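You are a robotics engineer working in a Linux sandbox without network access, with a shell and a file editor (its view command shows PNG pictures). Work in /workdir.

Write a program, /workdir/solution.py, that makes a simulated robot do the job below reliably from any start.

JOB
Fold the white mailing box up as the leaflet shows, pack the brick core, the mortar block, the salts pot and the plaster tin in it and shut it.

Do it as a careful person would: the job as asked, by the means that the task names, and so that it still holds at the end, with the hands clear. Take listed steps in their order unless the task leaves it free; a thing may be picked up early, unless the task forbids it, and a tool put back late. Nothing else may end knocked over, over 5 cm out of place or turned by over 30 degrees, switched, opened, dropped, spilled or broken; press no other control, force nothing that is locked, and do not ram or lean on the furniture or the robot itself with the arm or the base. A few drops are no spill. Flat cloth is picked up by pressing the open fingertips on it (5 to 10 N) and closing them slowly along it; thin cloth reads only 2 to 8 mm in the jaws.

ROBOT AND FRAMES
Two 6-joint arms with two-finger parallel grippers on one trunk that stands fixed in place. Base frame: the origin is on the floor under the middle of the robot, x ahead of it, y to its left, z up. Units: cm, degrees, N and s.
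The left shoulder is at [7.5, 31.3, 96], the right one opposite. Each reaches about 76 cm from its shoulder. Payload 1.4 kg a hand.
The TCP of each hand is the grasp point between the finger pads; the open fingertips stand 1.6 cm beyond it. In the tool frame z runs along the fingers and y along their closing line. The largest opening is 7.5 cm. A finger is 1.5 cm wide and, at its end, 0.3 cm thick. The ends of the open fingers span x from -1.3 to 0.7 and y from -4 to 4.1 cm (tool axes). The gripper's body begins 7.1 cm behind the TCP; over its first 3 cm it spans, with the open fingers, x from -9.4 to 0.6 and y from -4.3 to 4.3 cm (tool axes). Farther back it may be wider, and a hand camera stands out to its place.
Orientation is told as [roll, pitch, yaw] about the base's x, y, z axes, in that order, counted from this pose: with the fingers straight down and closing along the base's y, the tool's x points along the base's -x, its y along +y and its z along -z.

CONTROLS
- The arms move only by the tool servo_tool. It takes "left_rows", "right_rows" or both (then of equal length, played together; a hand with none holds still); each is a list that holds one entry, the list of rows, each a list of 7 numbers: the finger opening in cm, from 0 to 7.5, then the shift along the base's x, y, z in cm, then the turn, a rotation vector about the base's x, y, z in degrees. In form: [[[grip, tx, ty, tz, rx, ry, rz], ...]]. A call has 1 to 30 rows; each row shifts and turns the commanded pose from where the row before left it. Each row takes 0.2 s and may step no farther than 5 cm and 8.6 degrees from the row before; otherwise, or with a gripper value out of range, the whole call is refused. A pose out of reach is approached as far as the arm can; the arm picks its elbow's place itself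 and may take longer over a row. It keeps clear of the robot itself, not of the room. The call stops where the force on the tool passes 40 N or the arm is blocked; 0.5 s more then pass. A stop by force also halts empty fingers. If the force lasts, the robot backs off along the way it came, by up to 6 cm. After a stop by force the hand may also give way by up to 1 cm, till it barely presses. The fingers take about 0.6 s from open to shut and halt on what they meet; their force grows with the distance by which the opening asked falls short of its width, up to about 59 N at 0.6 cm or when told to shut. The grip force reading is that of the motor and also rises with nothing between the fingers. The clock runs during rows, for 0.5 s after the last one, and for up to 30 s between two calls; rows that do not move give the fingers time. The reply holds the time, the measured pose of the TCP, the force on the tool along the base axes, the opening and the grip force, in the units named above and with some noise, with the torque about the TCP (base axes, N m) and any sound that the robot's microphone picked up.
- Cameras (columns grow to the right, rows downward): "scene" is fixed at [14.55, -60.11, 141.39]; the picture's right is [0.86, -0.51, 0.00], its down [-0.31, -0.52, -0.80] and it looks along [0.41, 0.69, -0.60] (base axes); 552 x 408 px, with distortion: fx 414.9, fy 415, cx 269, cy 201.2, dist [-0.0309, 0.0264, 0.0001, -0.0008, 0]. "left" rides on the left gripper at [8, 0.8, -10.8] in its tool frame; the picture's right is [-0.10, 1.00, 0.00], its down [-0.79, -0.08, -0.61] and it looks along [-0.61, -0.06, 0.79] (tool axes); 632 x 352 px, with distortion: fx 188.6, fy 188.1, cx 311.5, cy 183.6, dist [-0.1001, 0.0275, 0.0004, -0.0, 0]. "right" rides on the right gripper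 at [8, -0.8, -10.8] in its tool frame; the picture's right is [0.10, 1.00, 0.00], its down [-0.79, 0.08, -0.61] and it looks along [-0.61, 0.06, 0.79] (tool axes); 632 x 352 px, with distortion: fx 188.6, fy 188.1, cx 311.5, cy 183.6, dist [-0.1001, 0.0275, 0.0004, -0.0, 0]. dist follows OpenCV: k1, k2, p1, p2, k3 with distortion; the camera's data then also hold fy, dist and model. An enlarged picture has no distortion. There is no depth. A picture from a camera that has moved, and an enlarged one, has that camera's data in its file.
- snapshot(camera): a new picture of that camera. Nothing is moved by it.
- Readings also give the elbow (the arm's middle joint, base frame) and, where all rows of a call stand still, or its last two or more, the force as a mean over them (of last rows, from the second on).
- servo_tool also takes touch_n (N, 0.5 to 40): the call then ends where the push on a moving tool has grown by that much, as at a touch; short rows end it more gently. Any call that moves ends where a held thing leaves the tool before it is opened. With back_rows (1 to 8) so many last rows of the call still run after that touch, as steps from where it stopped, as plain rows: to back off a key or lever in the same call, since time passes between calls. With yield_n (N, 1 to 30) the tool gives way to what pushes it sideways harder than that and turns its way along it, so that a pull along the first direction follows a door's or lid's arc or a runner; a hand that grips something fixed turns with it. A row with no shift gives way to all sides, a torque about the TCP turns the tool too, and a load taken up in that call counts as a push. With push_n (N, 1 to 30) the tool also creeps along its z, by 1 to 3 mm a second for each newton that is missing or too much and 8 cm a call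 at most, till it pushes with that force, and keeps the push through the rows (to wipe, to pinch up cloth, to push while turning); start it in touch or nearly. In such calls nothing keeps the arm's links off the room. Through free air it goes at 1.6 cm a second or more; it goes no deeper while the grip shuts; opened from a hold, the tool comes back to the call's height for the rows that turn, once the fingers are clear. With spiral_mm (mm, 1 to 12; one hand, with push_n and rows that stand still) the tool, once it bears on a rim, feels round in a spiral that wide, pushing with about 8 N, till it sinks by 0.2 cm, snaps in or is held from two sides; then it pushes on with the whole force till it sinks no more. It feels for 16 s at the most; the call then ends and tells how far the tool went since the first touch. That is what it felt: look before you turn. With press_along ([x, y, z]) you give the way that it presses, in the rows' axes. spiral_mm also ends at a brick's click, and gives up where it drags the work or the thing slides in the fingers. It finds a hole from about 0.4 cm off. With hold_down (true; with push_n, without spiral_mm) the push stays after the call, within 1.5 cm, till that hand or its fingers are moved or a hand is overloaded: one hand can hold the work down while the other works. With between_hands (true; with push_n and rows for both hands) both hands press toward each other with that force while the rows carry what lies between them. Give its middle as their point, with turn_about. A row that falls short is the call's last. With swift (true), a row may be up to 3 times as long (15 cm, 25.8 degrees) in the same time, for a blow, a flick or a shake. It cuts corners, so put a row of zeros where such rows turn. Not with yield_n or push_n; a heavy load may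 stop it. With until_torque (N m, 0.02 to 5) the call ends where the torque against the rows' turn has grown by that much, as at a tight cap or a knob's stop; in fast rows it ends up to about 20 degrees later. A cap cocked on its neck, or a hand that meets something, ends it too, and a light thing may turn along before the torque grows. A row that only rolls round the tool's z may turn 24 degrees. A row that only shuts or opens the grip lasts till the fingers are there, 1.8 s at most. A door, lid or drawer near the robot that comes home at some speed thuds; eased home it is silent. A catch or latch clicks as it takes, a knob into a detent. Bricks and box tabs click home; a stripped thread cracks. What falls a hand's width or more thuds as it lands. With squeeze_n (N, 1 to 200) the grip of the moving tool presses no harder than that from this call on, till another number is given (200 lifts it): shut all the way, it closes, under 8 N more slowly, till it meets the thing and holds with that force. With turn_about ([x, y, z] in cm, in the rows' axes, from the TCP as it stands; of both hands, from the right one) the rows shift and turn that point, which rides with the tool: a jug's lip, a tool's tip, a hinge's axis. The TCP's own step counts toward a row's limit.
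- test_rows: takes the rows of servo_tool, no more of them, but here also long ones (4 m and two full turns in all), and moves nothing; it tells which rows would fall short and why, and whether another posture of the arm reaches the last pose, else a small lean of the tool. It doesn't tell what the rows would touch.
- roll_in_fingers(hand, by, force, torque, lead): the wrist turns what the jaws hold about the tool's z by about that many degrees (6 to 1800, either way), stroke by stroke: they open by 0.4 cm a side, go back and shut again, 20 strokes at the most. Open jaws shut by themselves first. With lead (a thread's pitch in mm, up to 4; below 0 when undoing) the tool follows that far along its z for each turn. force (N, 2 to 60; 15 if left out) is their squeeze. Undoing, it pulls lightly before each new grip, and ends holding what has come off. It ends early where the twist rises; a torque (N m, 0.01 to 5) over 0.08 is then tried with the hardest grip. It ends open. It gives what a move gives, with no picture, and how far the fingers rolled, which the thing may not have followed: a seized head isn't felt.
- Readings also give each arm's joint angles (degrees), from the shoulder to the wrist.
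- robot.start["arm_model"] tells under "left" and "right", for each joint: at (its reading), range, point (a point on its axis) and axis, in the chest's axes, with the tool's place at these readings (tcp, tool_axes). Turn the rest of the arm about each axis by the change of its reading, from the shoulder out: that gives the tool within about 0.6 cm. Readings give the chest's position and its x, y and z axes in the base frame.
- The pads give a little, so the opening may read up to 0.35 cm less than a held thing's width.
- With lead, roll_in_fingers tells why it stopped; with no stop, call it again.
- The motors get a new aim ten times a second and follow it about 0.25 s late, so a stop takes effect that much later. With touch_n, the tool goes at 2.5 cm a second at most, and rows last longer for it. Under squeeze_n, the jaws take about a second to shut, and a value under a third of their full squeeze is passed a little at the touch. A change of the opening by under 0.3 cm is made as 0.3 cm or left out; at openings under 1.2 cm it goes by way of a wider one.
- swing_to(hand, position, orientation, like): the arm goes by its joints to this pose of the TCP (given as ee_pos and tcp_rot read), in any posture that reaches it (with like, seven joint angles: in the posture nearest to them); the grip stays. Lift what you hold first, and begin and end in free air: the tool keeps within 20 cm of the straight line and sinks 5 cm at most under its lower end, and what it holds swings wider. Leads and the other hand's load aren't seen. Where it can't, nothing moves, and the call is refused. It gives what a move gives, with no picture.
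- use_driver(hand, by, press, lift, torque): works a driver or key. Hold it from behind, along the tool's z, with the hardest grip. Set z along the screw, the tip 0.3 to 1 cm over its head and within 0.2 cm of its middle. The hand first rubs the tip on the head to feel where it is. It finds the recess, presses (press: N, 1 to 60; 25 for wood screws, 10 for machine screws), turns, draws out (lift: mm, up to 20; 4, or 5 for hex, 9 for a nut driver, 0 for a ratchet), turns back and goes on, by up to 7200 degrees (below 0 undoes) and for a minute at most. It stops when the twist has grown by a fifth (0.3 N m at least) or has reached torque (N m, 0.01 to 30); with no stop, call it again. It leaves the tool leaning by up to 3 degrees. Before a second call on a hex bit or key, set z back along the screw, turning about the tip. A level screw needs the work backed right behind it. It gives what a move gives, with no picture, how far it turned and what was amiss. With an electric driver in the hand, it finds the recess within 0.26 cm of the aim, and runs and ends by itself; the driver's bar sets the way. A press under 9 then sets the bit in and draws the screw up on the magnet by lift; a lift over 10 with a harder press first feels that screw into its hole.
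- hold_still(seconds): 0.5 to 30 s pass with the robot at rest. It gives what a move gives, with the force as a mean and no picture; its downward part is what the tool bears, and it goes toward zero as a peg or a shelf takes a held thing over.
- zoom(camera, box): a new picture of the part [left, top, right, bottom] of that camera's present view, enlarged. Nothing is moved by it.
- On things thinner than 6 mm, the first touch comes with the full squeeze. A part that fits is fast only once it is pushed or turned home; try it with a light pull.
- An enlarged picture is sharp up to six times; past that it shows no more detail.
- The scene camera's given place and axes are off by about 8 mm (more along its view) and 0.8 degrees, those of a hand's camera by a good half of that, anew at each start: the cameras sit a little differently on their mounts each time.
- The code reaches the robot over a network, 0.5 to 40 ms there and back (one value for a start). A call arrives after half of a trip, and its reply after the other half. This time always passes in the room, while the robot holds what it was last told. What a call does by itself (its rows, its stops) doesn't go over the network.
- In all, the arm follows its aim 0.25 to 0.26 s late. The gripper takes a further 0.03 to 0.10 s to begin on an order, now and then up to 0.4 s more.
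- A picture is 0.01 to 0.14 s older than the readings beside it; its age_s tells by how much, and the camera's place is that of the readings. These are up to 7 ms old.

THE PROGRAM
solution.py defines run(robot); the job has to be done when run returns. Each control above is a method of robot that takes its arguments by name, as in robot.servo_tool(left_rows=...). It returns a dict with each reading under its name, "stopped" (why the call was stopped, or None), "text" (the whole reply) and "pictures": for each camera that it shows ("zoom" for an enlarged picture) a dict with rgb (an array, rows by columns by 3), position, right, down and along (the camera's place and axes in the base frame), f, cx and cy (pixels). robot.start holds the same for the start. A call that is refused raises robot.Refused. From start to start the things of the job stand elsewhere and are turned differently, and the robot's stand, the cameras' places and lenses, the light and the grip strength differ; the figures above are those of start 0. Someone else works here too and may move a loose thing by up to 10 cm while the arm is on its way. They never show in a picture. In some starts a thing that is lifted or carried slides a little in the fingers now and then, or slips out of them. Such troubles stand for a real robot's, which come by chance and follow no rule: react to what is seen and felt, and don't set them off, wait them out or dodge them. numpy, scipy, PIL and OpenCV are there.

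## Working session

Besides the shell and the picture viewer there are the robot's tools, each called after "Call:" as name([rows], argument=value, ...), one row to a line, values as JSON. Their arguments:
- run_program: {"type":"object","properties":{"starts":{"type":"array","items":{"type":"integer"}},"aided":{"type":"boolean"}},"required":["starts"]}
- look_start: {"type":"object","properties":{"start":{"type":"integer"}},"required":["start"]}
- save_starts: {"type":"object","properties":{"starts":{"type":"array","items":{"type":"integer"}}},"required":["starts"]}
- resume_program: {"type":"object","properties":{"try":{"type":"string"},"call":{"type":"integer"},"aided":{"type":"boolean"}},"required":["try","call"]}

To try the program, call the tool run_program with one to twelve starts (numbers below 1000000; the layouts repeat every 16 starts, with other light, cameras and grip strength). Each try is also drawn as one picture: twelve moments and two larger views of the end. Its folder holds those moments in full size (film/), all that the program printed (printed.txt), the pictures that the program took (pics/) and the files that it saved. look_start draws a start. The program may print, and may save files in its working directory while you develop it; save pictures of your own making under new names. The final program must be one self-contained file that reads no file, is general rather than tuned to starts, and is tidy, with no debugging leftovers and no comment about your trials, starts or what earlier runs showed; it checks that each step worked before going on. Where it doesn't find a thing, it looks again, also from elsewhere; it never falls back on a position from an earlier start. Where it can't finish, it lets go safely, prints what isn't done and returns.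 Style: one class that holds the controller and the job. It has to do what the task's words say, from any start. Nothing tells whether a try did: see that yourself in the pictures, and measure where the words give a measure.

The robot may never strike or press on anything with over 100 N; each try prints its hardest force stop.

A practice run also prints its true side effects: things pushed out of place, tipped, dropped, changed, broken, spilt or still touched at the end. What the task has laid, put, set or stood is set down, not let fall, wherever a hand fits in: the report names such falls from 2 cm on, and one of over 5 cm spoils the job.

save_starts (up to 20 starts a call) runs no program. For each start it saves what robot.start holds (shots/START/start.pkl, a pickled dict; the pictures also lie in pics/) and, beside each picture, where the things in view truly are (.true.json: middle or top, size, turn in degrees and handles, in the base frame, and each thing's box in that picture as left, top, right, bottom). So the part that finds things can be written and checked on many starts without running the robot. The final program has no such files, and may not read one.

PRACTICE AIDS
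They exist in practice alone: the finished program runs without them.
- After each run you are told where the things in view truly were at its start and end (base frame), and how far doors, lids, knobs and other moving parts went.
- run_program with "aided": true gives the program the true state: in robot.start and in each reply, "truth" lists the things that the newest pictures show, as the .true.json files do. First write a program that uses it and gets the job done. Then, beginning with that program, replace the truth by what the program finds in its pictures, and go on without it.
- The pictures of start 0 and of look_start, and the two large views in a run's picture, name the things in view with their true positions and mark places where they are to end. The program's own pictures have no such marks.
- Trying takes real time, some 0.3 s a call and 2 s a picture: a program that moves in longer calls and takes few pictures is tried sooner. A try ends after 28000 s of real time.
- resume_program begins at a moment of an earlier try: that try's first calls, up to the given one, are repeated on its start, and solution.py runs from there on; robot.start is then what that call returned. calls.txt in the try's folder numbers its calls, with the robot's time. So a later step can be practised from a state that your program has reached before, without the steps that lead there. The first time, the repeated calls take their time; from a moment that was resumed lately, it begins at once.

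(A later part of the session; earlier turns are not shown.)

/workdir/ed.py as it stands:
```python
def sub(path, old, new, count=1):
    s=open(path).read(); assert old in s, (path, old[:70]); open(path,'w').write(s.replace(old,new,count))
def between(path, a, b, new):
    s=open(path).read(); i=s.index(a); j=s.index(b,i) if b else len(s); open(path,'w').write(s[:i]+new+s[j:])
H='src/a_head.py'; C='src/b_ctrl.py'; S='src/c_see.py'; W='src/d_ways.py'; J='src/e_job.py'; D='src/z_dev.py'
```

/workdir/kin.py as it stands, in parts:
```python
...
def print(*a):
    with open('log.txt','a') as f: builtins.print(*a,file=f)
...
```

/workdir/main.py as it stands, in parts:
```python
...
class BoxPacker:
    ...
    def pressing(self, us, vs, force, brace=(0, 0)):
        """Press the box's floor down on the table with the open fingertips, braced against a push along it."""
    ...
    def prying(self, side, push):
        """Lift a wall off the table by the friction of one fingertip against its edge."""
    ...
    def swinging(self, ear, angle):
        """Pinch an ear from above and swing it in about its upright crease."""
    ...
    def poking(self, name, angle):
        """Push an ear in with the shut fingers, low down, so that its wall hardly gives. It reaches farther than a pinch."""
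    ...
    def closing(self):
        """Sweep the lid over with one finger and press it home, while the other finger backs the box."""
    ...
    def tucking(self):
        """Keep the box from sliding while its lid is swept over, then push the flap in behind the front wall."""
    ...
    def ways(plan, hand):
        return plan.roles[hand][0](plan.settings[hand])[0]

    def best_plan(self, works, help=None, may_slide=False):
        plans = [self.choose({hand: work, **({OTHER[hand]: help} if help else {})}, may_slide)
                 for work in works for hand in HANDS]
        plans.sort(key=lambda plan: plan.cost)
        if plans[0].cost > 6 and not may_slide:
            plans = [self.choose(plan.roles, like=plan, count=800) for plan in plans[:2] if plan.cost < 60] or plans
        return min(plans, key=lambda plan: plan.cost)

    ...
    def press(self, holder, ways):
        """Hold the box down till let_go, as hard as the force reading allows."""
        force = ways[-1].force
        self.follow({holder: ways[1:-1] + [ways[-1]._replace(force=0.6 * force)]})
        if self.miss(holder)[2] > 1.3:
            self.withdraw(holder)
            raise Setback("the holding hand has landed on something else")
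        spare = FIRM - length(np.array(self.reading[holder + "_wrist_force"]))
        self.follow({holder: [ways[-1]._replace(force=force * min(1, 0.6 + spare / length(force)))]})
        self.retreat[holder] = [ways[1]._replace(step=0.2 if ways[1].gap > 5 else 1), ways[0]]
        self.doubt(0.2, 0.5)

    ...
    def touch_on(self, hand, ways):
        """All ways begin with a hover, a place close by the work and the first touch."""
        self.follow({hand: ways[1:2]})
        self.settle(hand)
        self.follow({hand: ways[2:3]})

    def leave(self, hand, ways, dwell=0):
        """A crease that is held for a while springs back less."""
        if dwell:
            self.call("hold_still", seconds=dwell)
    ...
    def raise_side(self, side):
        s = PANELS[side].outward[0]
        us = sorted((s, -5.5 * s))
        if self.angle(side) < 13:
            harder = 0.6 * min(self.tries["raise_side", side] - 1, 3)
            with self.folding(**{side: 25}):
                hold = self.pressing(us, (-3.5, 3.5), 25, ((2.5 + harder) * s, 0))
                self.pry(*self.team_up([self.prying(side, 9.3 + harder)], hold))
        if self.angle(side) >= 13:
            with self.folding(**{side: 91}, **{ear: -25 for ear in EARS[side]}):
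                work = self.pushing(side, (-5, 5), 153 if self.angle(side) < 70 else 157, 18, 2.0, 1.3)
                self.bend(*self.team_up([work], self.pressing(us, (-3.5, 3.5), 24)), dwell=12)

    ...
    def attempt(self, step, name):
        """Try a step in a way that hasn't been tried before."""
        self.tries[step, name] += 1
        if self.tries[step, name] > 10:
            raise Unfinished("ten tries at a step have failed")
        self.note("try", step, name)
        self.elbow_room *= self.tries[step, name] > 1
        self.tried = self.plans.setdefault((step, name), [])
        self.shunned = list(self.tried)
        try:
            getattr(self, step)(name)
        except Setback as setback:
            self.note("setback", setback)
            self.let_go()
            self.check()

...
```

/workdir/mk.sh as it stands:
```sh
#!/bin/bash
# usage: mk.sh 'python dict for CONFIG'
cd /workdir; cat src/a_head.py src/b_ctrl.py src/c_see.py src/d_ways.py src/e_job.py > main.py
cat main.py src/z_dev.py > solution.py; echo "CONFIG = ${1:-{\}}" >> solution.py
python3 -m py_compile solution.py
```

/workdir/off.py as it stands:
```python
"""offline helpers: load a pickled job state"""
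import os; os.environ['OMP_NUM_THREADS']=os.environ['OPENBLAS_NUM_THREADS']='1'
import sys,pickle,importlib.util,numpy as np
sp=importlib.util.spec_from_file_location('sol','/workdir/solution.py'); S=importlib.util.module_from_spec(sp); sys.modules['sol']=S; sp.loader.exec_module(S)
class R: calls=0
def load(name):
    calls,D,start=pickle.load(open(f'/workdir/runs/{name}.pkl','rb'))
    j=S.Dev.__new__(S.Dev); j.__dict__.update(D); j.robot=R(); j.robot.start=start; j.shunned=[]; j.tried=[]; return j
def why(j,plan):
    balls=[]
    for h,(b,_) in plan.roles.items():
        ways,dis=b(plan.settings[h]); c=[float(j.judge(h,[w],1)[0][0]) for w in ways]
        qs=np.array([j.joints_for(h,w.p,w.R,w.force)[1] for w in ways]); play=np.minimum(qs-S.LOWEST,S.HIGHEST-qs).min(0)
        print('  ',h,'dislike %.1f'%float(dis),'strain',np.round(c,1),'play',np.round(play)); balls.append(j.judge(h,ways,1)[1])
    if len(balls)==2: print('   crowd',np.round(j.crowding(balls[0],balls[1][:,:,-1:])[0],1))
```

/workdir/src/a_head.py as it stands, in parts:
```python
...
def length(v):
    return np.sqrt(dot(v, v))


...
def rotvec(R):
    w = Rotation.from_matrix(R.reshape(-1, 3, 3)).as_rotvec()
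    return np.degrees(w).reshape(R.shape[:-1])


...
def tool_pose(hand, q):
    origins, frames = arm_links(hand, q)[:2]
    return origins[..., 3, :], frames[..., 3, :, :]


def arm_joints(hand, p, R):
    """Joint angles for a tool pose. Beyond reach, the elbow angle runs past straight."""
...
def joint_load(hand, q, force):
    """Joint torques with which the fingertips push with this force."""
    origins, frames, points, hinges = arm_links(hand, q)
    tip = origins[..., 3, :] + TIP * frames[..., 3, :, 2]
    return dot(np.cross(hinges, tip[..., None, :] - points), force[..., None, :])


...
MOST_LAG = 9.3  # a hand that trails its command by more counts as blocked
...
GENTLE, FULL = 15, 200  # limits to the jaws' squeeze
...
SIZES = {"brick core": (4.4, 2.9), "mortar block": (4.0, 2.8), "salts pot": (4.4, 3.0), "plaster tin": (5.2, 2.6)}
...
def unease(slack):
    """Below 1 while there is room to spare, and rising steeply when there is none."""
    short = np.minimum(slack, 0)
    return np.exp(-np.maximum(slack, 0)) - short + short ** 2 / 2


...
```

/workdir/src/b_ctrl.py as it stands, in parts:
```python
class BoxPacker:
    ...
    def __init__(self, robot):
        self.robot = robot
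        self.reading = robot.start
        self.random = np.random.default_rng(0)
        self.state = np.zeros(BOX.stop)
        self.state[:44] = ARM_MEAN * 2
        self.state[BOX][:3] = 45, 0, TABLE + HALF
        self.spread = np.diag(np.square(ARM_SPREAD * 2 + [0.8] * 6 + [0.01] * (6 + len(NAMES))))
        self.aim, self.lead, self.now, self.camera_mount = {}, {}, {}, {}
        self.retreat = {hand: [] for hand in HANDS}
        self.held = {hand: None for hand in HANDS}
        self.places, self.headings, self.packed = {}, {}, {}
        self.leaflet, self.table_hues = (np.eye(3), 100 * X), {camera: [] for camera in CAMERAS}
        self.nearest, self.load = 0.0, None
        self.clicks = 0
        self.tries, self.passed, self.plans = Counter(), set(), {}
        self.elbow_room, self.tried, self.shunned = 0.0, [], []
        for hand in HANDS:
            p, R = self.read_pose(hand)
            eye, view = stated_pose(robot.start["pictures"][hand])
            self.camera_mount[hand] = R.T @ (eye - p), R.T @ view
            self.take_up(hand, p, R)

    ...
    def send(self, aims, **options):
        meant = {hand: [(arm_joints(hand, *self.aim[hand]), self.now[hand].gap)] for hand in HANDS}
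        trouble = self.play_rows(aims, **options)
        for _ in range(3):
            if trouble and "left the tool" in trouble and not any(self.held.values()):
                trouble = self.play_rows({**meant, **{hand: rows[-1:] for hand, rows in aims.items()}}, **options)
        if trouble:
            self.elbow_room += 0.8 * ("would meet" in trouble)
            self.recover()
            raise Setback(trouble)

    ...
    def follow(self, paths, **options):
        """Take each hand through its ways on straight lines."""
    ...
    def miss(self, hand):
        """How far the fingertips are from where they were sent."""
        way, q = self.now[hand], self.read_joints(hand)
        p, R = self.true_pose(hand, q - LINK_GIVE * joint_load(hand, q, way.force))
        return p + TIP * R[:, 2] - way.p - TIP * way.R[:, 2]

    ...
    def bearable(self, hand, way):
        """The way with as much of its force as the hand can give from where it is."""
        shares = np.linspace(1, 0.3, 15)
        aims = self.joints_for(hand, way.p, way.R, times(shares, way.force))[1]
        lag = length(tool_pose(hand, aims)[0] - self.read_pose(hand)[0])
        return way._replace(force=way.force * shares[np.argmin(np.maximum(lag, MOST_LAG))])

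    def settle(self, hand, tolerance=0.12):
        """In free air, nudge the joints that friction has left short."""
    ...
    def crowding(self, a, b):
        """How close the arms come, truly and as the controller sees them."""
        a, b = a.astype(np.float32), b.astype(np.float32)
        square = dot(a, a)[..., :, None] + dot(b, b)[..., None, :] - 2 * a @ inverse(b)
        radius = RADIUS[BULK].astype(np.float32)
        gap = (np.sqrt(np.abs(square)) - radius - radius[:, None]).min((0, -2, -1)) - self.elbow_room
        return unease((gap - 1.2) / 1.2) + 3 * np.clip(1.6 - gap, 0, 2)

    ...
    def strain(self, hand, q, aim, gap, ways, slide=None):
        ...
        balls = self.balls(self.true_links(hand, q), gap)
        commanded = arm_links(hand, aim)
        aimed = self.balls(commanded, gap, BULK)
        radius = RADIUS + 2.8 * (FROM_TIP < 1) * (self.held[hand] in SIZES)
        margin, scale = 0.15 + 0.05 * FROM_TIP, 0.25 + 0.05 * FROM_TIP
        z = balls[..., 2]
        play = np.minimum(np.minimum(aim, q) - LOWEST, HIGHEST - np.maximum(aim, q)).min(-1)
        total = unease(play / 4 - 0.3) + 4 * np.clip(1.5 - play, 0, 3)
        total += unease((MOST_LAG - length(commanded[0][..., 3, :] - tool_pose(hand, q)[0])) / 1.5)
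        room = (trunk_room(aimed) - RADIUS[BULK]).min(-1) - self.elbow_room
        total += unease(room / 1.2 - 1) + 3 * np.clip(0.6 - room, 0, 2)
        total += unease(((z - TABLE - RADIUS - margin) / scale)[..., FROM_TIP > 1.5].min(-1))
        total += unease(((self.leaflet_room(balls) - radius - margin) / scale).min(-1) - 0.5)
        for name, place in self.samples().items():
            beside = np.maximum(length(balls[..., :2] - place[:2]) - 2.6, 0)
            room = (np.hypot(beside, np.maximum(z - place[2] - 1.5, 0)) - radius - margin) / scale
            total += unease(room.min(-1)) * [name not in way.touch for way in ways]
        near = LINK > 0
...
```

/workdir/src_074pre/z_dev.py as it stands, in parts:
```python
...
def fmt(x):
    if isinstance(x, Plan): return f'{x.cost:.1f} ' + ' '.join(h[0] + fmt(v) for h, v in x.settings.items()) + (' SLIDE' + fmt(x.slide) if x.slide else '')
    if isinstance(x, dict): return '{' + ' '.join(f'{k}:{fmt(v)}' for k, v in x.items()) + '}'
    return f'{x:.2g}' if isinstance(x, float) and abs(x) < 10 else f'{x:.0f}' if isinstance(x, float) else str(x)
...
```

```bash
cd /workdir && cat > _b.py <<'EOF'
from off import *
import glob,re
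rows=[]
for d in sorted(glob.glob('runs/073_*')+glob.glob('runs/069_*')):
    log=open(d+'/log.txt').read()
    blocked={int(m[1]):m[2] for m in re.finditer(r'## c(\d+) stopped stopped in row \d+ \((\w+) hand\): the arm was blocked',log)}
    heads=[(int(m[2]),m[1]) for m in re.finditer(r'== \d+ (\w+).* call (\d+)',log)]
    f=open(d+'/rec.pkl','rb')
    while 1:
        try: r=pickle.load(f)
        except Exception: break
        for h,(p,R,g,F,*_) in r['hands'].items():
            if np.hypot(*F[:2])<5: continue
            q=S.arm_joints(h,p,R); dq=S.SERVO_GIVE*S.joint_load(h,q,F); p1,R1=S.tool_pose(h,q+dq)
            step=[n for c,n in heads if c<r['call']][-1]
            rows.append((S.length(p1-p),S.length(S.rotvec(R1@R.T)),np.abs(dq).max(),blocked.get(r['call']+1)==h,d[5:],r['call'],step,np.round(F,1),np.round(dq)))
for k in (0,1):
    rows.sort(key=lambda r:-r[k]); print('by',k)
    for r in rows[:14]: print('%.1f %.1f %.1f'%r[:3],*r[3:])
print('blocked')
for r in rows:
    if r[3]: print('%.1f %.1f %.1f'%r[:3],*r[3:])
EOF
python3 _b.py
```

```text
by 0
11.8 20.5 9.4 False 069_start84 460 roll_front [  3.5   6.3 -31.5] [ 1.  8.  4.  6. -9. -2.]
11.4 19.9 8.7 False 069_start84 462 roll_front [  3.2   6.  -30.3] [ 1.  8.  4.  6. -9. -2.]
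11.4 19.7 8.8 False 069_start84 461 roll_front [  3.4   6.1 -30.4] [ 1.  8.  4.  6. -9. -2.]
10.9 16.6 6.4 False 069_start89 1004 shut [  2.1  -5.1 -18.1] [-0.  6.  3.  6.  5.  1.]
10.9 16.6 6.4 False 069_start89 1003 shut [  2.1  -5.  -18. ] [-0.  6.  3.  6.  5.  1.]
10.3 16.0 6.6 False 069_start89 1000 shut [  1.9  -4.7 -16.4] [-0.  6.  3.  7.  4.  1.]
9.8 17.4 7.2 False 073_start101 207 raise_side [ -4.4  -3.8 -18.2] [-2.  6.  4.  7.  4.  1.]
9.7 14.8 5.8 False 069_start89 999 shut [  2.   -5.1 -16. ] [-0.  6.  3.  6.  4.  1.]
9.6 14.6 6.3 False 069_start89 935 shut [  3.   -4.8 -14.9] [-0.  5.  3.  6. -3. -1.]
9.6 17.1 7.3 False 073_start101 208 raise_side [ -4.4  -3.2 -17.3] [-2.  6.  4.  7.  4.  1.]
9.6 17.2 8.5 False 069_start90 674 roll_front [ -1.2  -7.9 -15.7] [-3.  5.  3.  6. -9. -2.]
9.5 18.9 10.7 False 073_start100 252 raise_side [-8.   2.2 -9.7] [ 2.  4.  3. 11.  2.  1.]
9.5 17.9 9.5 False 073_start105 104 raise_side [ -5.3  -2.1 -11.8] [-2.  4.  3. 10. -5. -1.]
9.4 16.6 7.5 False 069_start90 673 roll_front [ -0.2  -7.2 -16.7] [-2.  5.  3.  6. -8. -2.]
by 1
11.8 20.5 9.4 False 069_start84 460 roll_front [  3.5   6.3 -31.5] [ 1.  8.  4.  6. -9. -2.]
11.4 19.9 8.7 False 069_start84 462 roll_front [  3.2   6.  -30.3] [ 1.  8.  4.  6. -9. -2.]
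11.4 19.7 8.8 False 069_start84 461 roll_front [  3.4   6.1 -30.4] [ 1.  8.  4.  6. -9. -2.]
9.5 18.9 10.7 False 073_start100 252 raise_side [-8.   2.2 -9.7] [ 2.  4.  3. 11.  2.  1.]
9.0 18.8 11.1 False 073_start99 175 raise_side [-9.   5.4 -3.7] [ 3.  2.  2. 11.  8.  3.]
8.9 18.7 11.2 False 073_start102 199 raise_side [-9.  -5.4 -3.3] [-3.  2.  2. 11. -7. -3.]
9.4 18.7 10.6 False 073_start100 253 raise_side [-8.   2.2 -9.4] [ 2.  4.  3. 11.  2.  1.]
8.9 18.7 11.4 False 073_start99 151 raise_side [-8.8  4.6 -3.3] [ 3.  2.  2. 11.  7.  2.]
9.0 18.7 10.6 False 073_start99 252 raise_side [-9.4  6.8 -2.9] [ 3.  2.  2. 11.  9.  3.]
8.9 18.7 11.4 False 073_start102 198 raise_side [-8.9 -4.7 -3.3] [-3.  2.  3. 11. -7. -2.]
9.1 18.6 11.5 False 073_start101 290 fold_ear [-6.1  2.7 -8.1] [ 0.  4.  3. 11.  2. -1.]
9.0 18.4 11.4 False 073_start101 289 fold_ear [-6.   2.6 -8. ] [ 0.  4.  3. 11.  2. -1.]
9.0 18.3 11.2 False 073_start101 288 fold_ear [-6.   2.2 -8.3] [-0.  4.  3. 11.  1. -1.]
9.1 18.2 10.9 False 069_start93 151 raise_side [-8.   0.9 -8.2] [ 2.  4.  3. 11.  3.  0.]
blocked
8.6 17.9 12.4 True 073_start99 413 fold_ear [-8.4 -1.5 -3.1] [ 1.  2.  3. 12.  3.  1.]
8.6 17.9 12.7 True 073_start99 381 fold_ear [-9.  -1.3 -2.2] [ 2.  2.  2. 13.  4.  0.]
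8.1 17.0 10.4 True 073_start97 141 raise_side [-8.7 -3.1 -3.1] [-3.  2.  2. 10. -6. -2.]
8.3 16.9 9.9 True 069_start81 176 raise_side [-7.4 -3.6 -4.9] [-2.  3.  3. 10. -5. -2.]
8.1 16.8 10.2 True 069_start81 131 raise_side [-8.2 -3.1 -3.3] [-2.  2.  2. 10. -6. -2.]
7.9 16.8 10.3 True 073_start96 209 raise_side [-8.8 -3.4 -3.7] [-2.  2.  2. 10. -6. -2.]
8.0 16.8 10.4 True 069_start81 153 raise_side [-8.1 -2.8 -3.4] [-2.  2.  2. 10. -5. -2.]
7.9 16.0 8.7 True 073_start96 247 raise_side [-8.  -5.6 -3.9] [-3.  2.  2.  9. -8. -2.]
7.5 15.2 10.3 True 069_start88 80 raise_side [-8.3  0.3 -4.5] [-2.  3.  3. 10.  0.  2.]
6.4 11.8 6.5 True 069_start83 128 raise_side [-4.3  2.7 -5.1] [2. 3. 2. 6. 3. 1.]
```

```bash
cd /workdir && python3 - <<'EOF'
from ed import *
sub(C,'self.elbow_room, self.tried, self.shunned = 0.0, [], []','self.margins, self.tried, self.shunned = Counter(), [], []')
sub(C,'''            self.elbow_room += 0.8 * ("would meet" in trouble)
''','''            self.margins.update({limit: 0.8 for limit in ("other arm", "body", "blocked")
                                 if limit in trouble and self.margins[limit] < 2})
''')
sub(C,'.min((0, -2, -1)) - self.elbow_room','.min((0, -2, -1)) - self.margins["other arm"]')
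sub(C,'.min(-1) - self.elbow_room','.min(-1) - self.margins["body"]')
sub(C,'np.argmin(np.maximum(lag, MOST_LAG))','np.argmin(np.maximum(lag, MOST_LAG - self.margins["blocked"]))')
sub(C,'''        total += unease((MOST_LAG - length(commanded[0][..., 3, :] - tool_pose(hand, q)[0])) / 1.5)
''','''        lag = length(commanded[0][..., 3, :] - tool_pose(hand, q)[0])
        total += unease((MOST_LAG - self.margins["blocked"] - lag) / 1.5)
''')
sub(J,'''        self.elbow_room *= self.tries[step, name] > 1
''','''        if self.tries[step, name] == 1:
            self.margins.clear()
''')
sub(J,'''harder = 0.6 * min(self.tries["raise_side", side] - 1, 3)''','''harder = 0.6 * ((self.tries["raise_side", side] - 1) % 4)''')
sub(J,'''        if self.miss(holder)[2] > 1.3:''','''        if self.miss(holder)[2] > 1.3 or length(self.miss(holder)) > 2.2:''')
sub(J,'''        self.follow({hand: ways[1:2]})
        self.settle(hand, 0.25)
        self.follow({hand: ways[2:3]}, squeeze_n=GENTLE)
        del self.places[name]
        if abs(self.reading[hand + "_finger_gap"] - SIZES[name][0]) > 1:
''','''        self.follow({hand: ways[1:2]})
        del self.places[name]
        if self.miss(hand)[2] < 1.3:
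            self.settle(hand, 0.25)
            self.follow({hand: ways[2:3]}, squeeze_n=GENTLE)
        if abs(self.reading[hand + "_finger_gap"] - SIZES[name][0]) > 1:
''')
EOF
grep -n "elbow_room" src/*.py off.py; sed -i 's/j.shunned=\[\]; j.tried=\[\];/j.shunned=[]; j.tried=[]; j.margins=S.Counter();/' off.py; ./mk.sh "{'tries':7}" && python3 _b.py 2>&1 | tail -1; cat > _b.py <<'EOF'
from off import *
j=load('073_start103/state4'); ear='back ear+'; H=j.pressing((-6,6),(-17,23),12)
p=j.best_plan([j.swinging(ear,149),j.poking(ear,148)],H); print(S.fmt(p))
for st,f in (('073_start99/state28',lambda j:j.best_plan([j.closing()],j.tucking())),('073_start96/state4',lambda j:j.best_plan([j.prying('side+',9.3)],j.pressing((-5.5,1),(-3.5,3.5),25,(2.5,0)))),('073_start104/state1',lambda j:j.best_plan([j.prying('side-',9.3)],j.pressing((-1,5.5),(-3.5,3.5),25,(-2.5,0))))):
    j=load(st); print(S.fmt(f(j)))
EOF
python3 _b.py; grep -h -A1 "== 28 \|== 1 " runs/073_start99/log.txt runs/073_start104/log.txt | cut -c1-150
```

```text
6.4 11.8 6.5 True 069_start83 128 raise_side [-4.3  2.7 -5.1] [2. 3. 2. 6. 3. 1.]
0.4 l{u:13 v:11 heading:179 flip:-0.45} r{u:-1.5 v:-14 heading:-72 lean:-6.2 effort:1}
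3.5 l{place:-0.89 slant:9.5 flip:0.58 lean:44} r{place:-0.17 aim:58 slant:-7.7 flip:-0.25}
4.8 l{place:4.4 slant:19 flip:-0.51} r{u:-3.5 v:-3.5 heading:128 lean:-36 effort:0.86}
20.7 r{place:4.5 slant:17 flip:0.028} l{u:2 v:3.5 heading:-136 lean:-42 effort:0.97}
== 1 raise_side side- call 32 t=60 cpu=4
 c32 plan 9.0 l{place:2.6 slant:-12 flip:0.6} r{u:2.4 v:-3.5 heading:117 lean:-38 effort:0.8}
--
== 28 shut lid call 974 t=1795 cpu=449
 c974 plan 3.5 l{place:-0.89 slant:9.5 flip:0.58 lean:44} r{place:-0.17 aim:58 slant:-7.7 flip:-0.25}
--
== 1 raise_side side+ call 39 t=74 cpu=6
 c39 plan 3.2 l{place:4.5 slant:15 flip:-0.0088} r{u:-2.8 v:-3.5 heading:-67 lean:21 effort:0.91}
```

```bash
cd /workdir && cp -r src src_074
```

```text
(no output)
```

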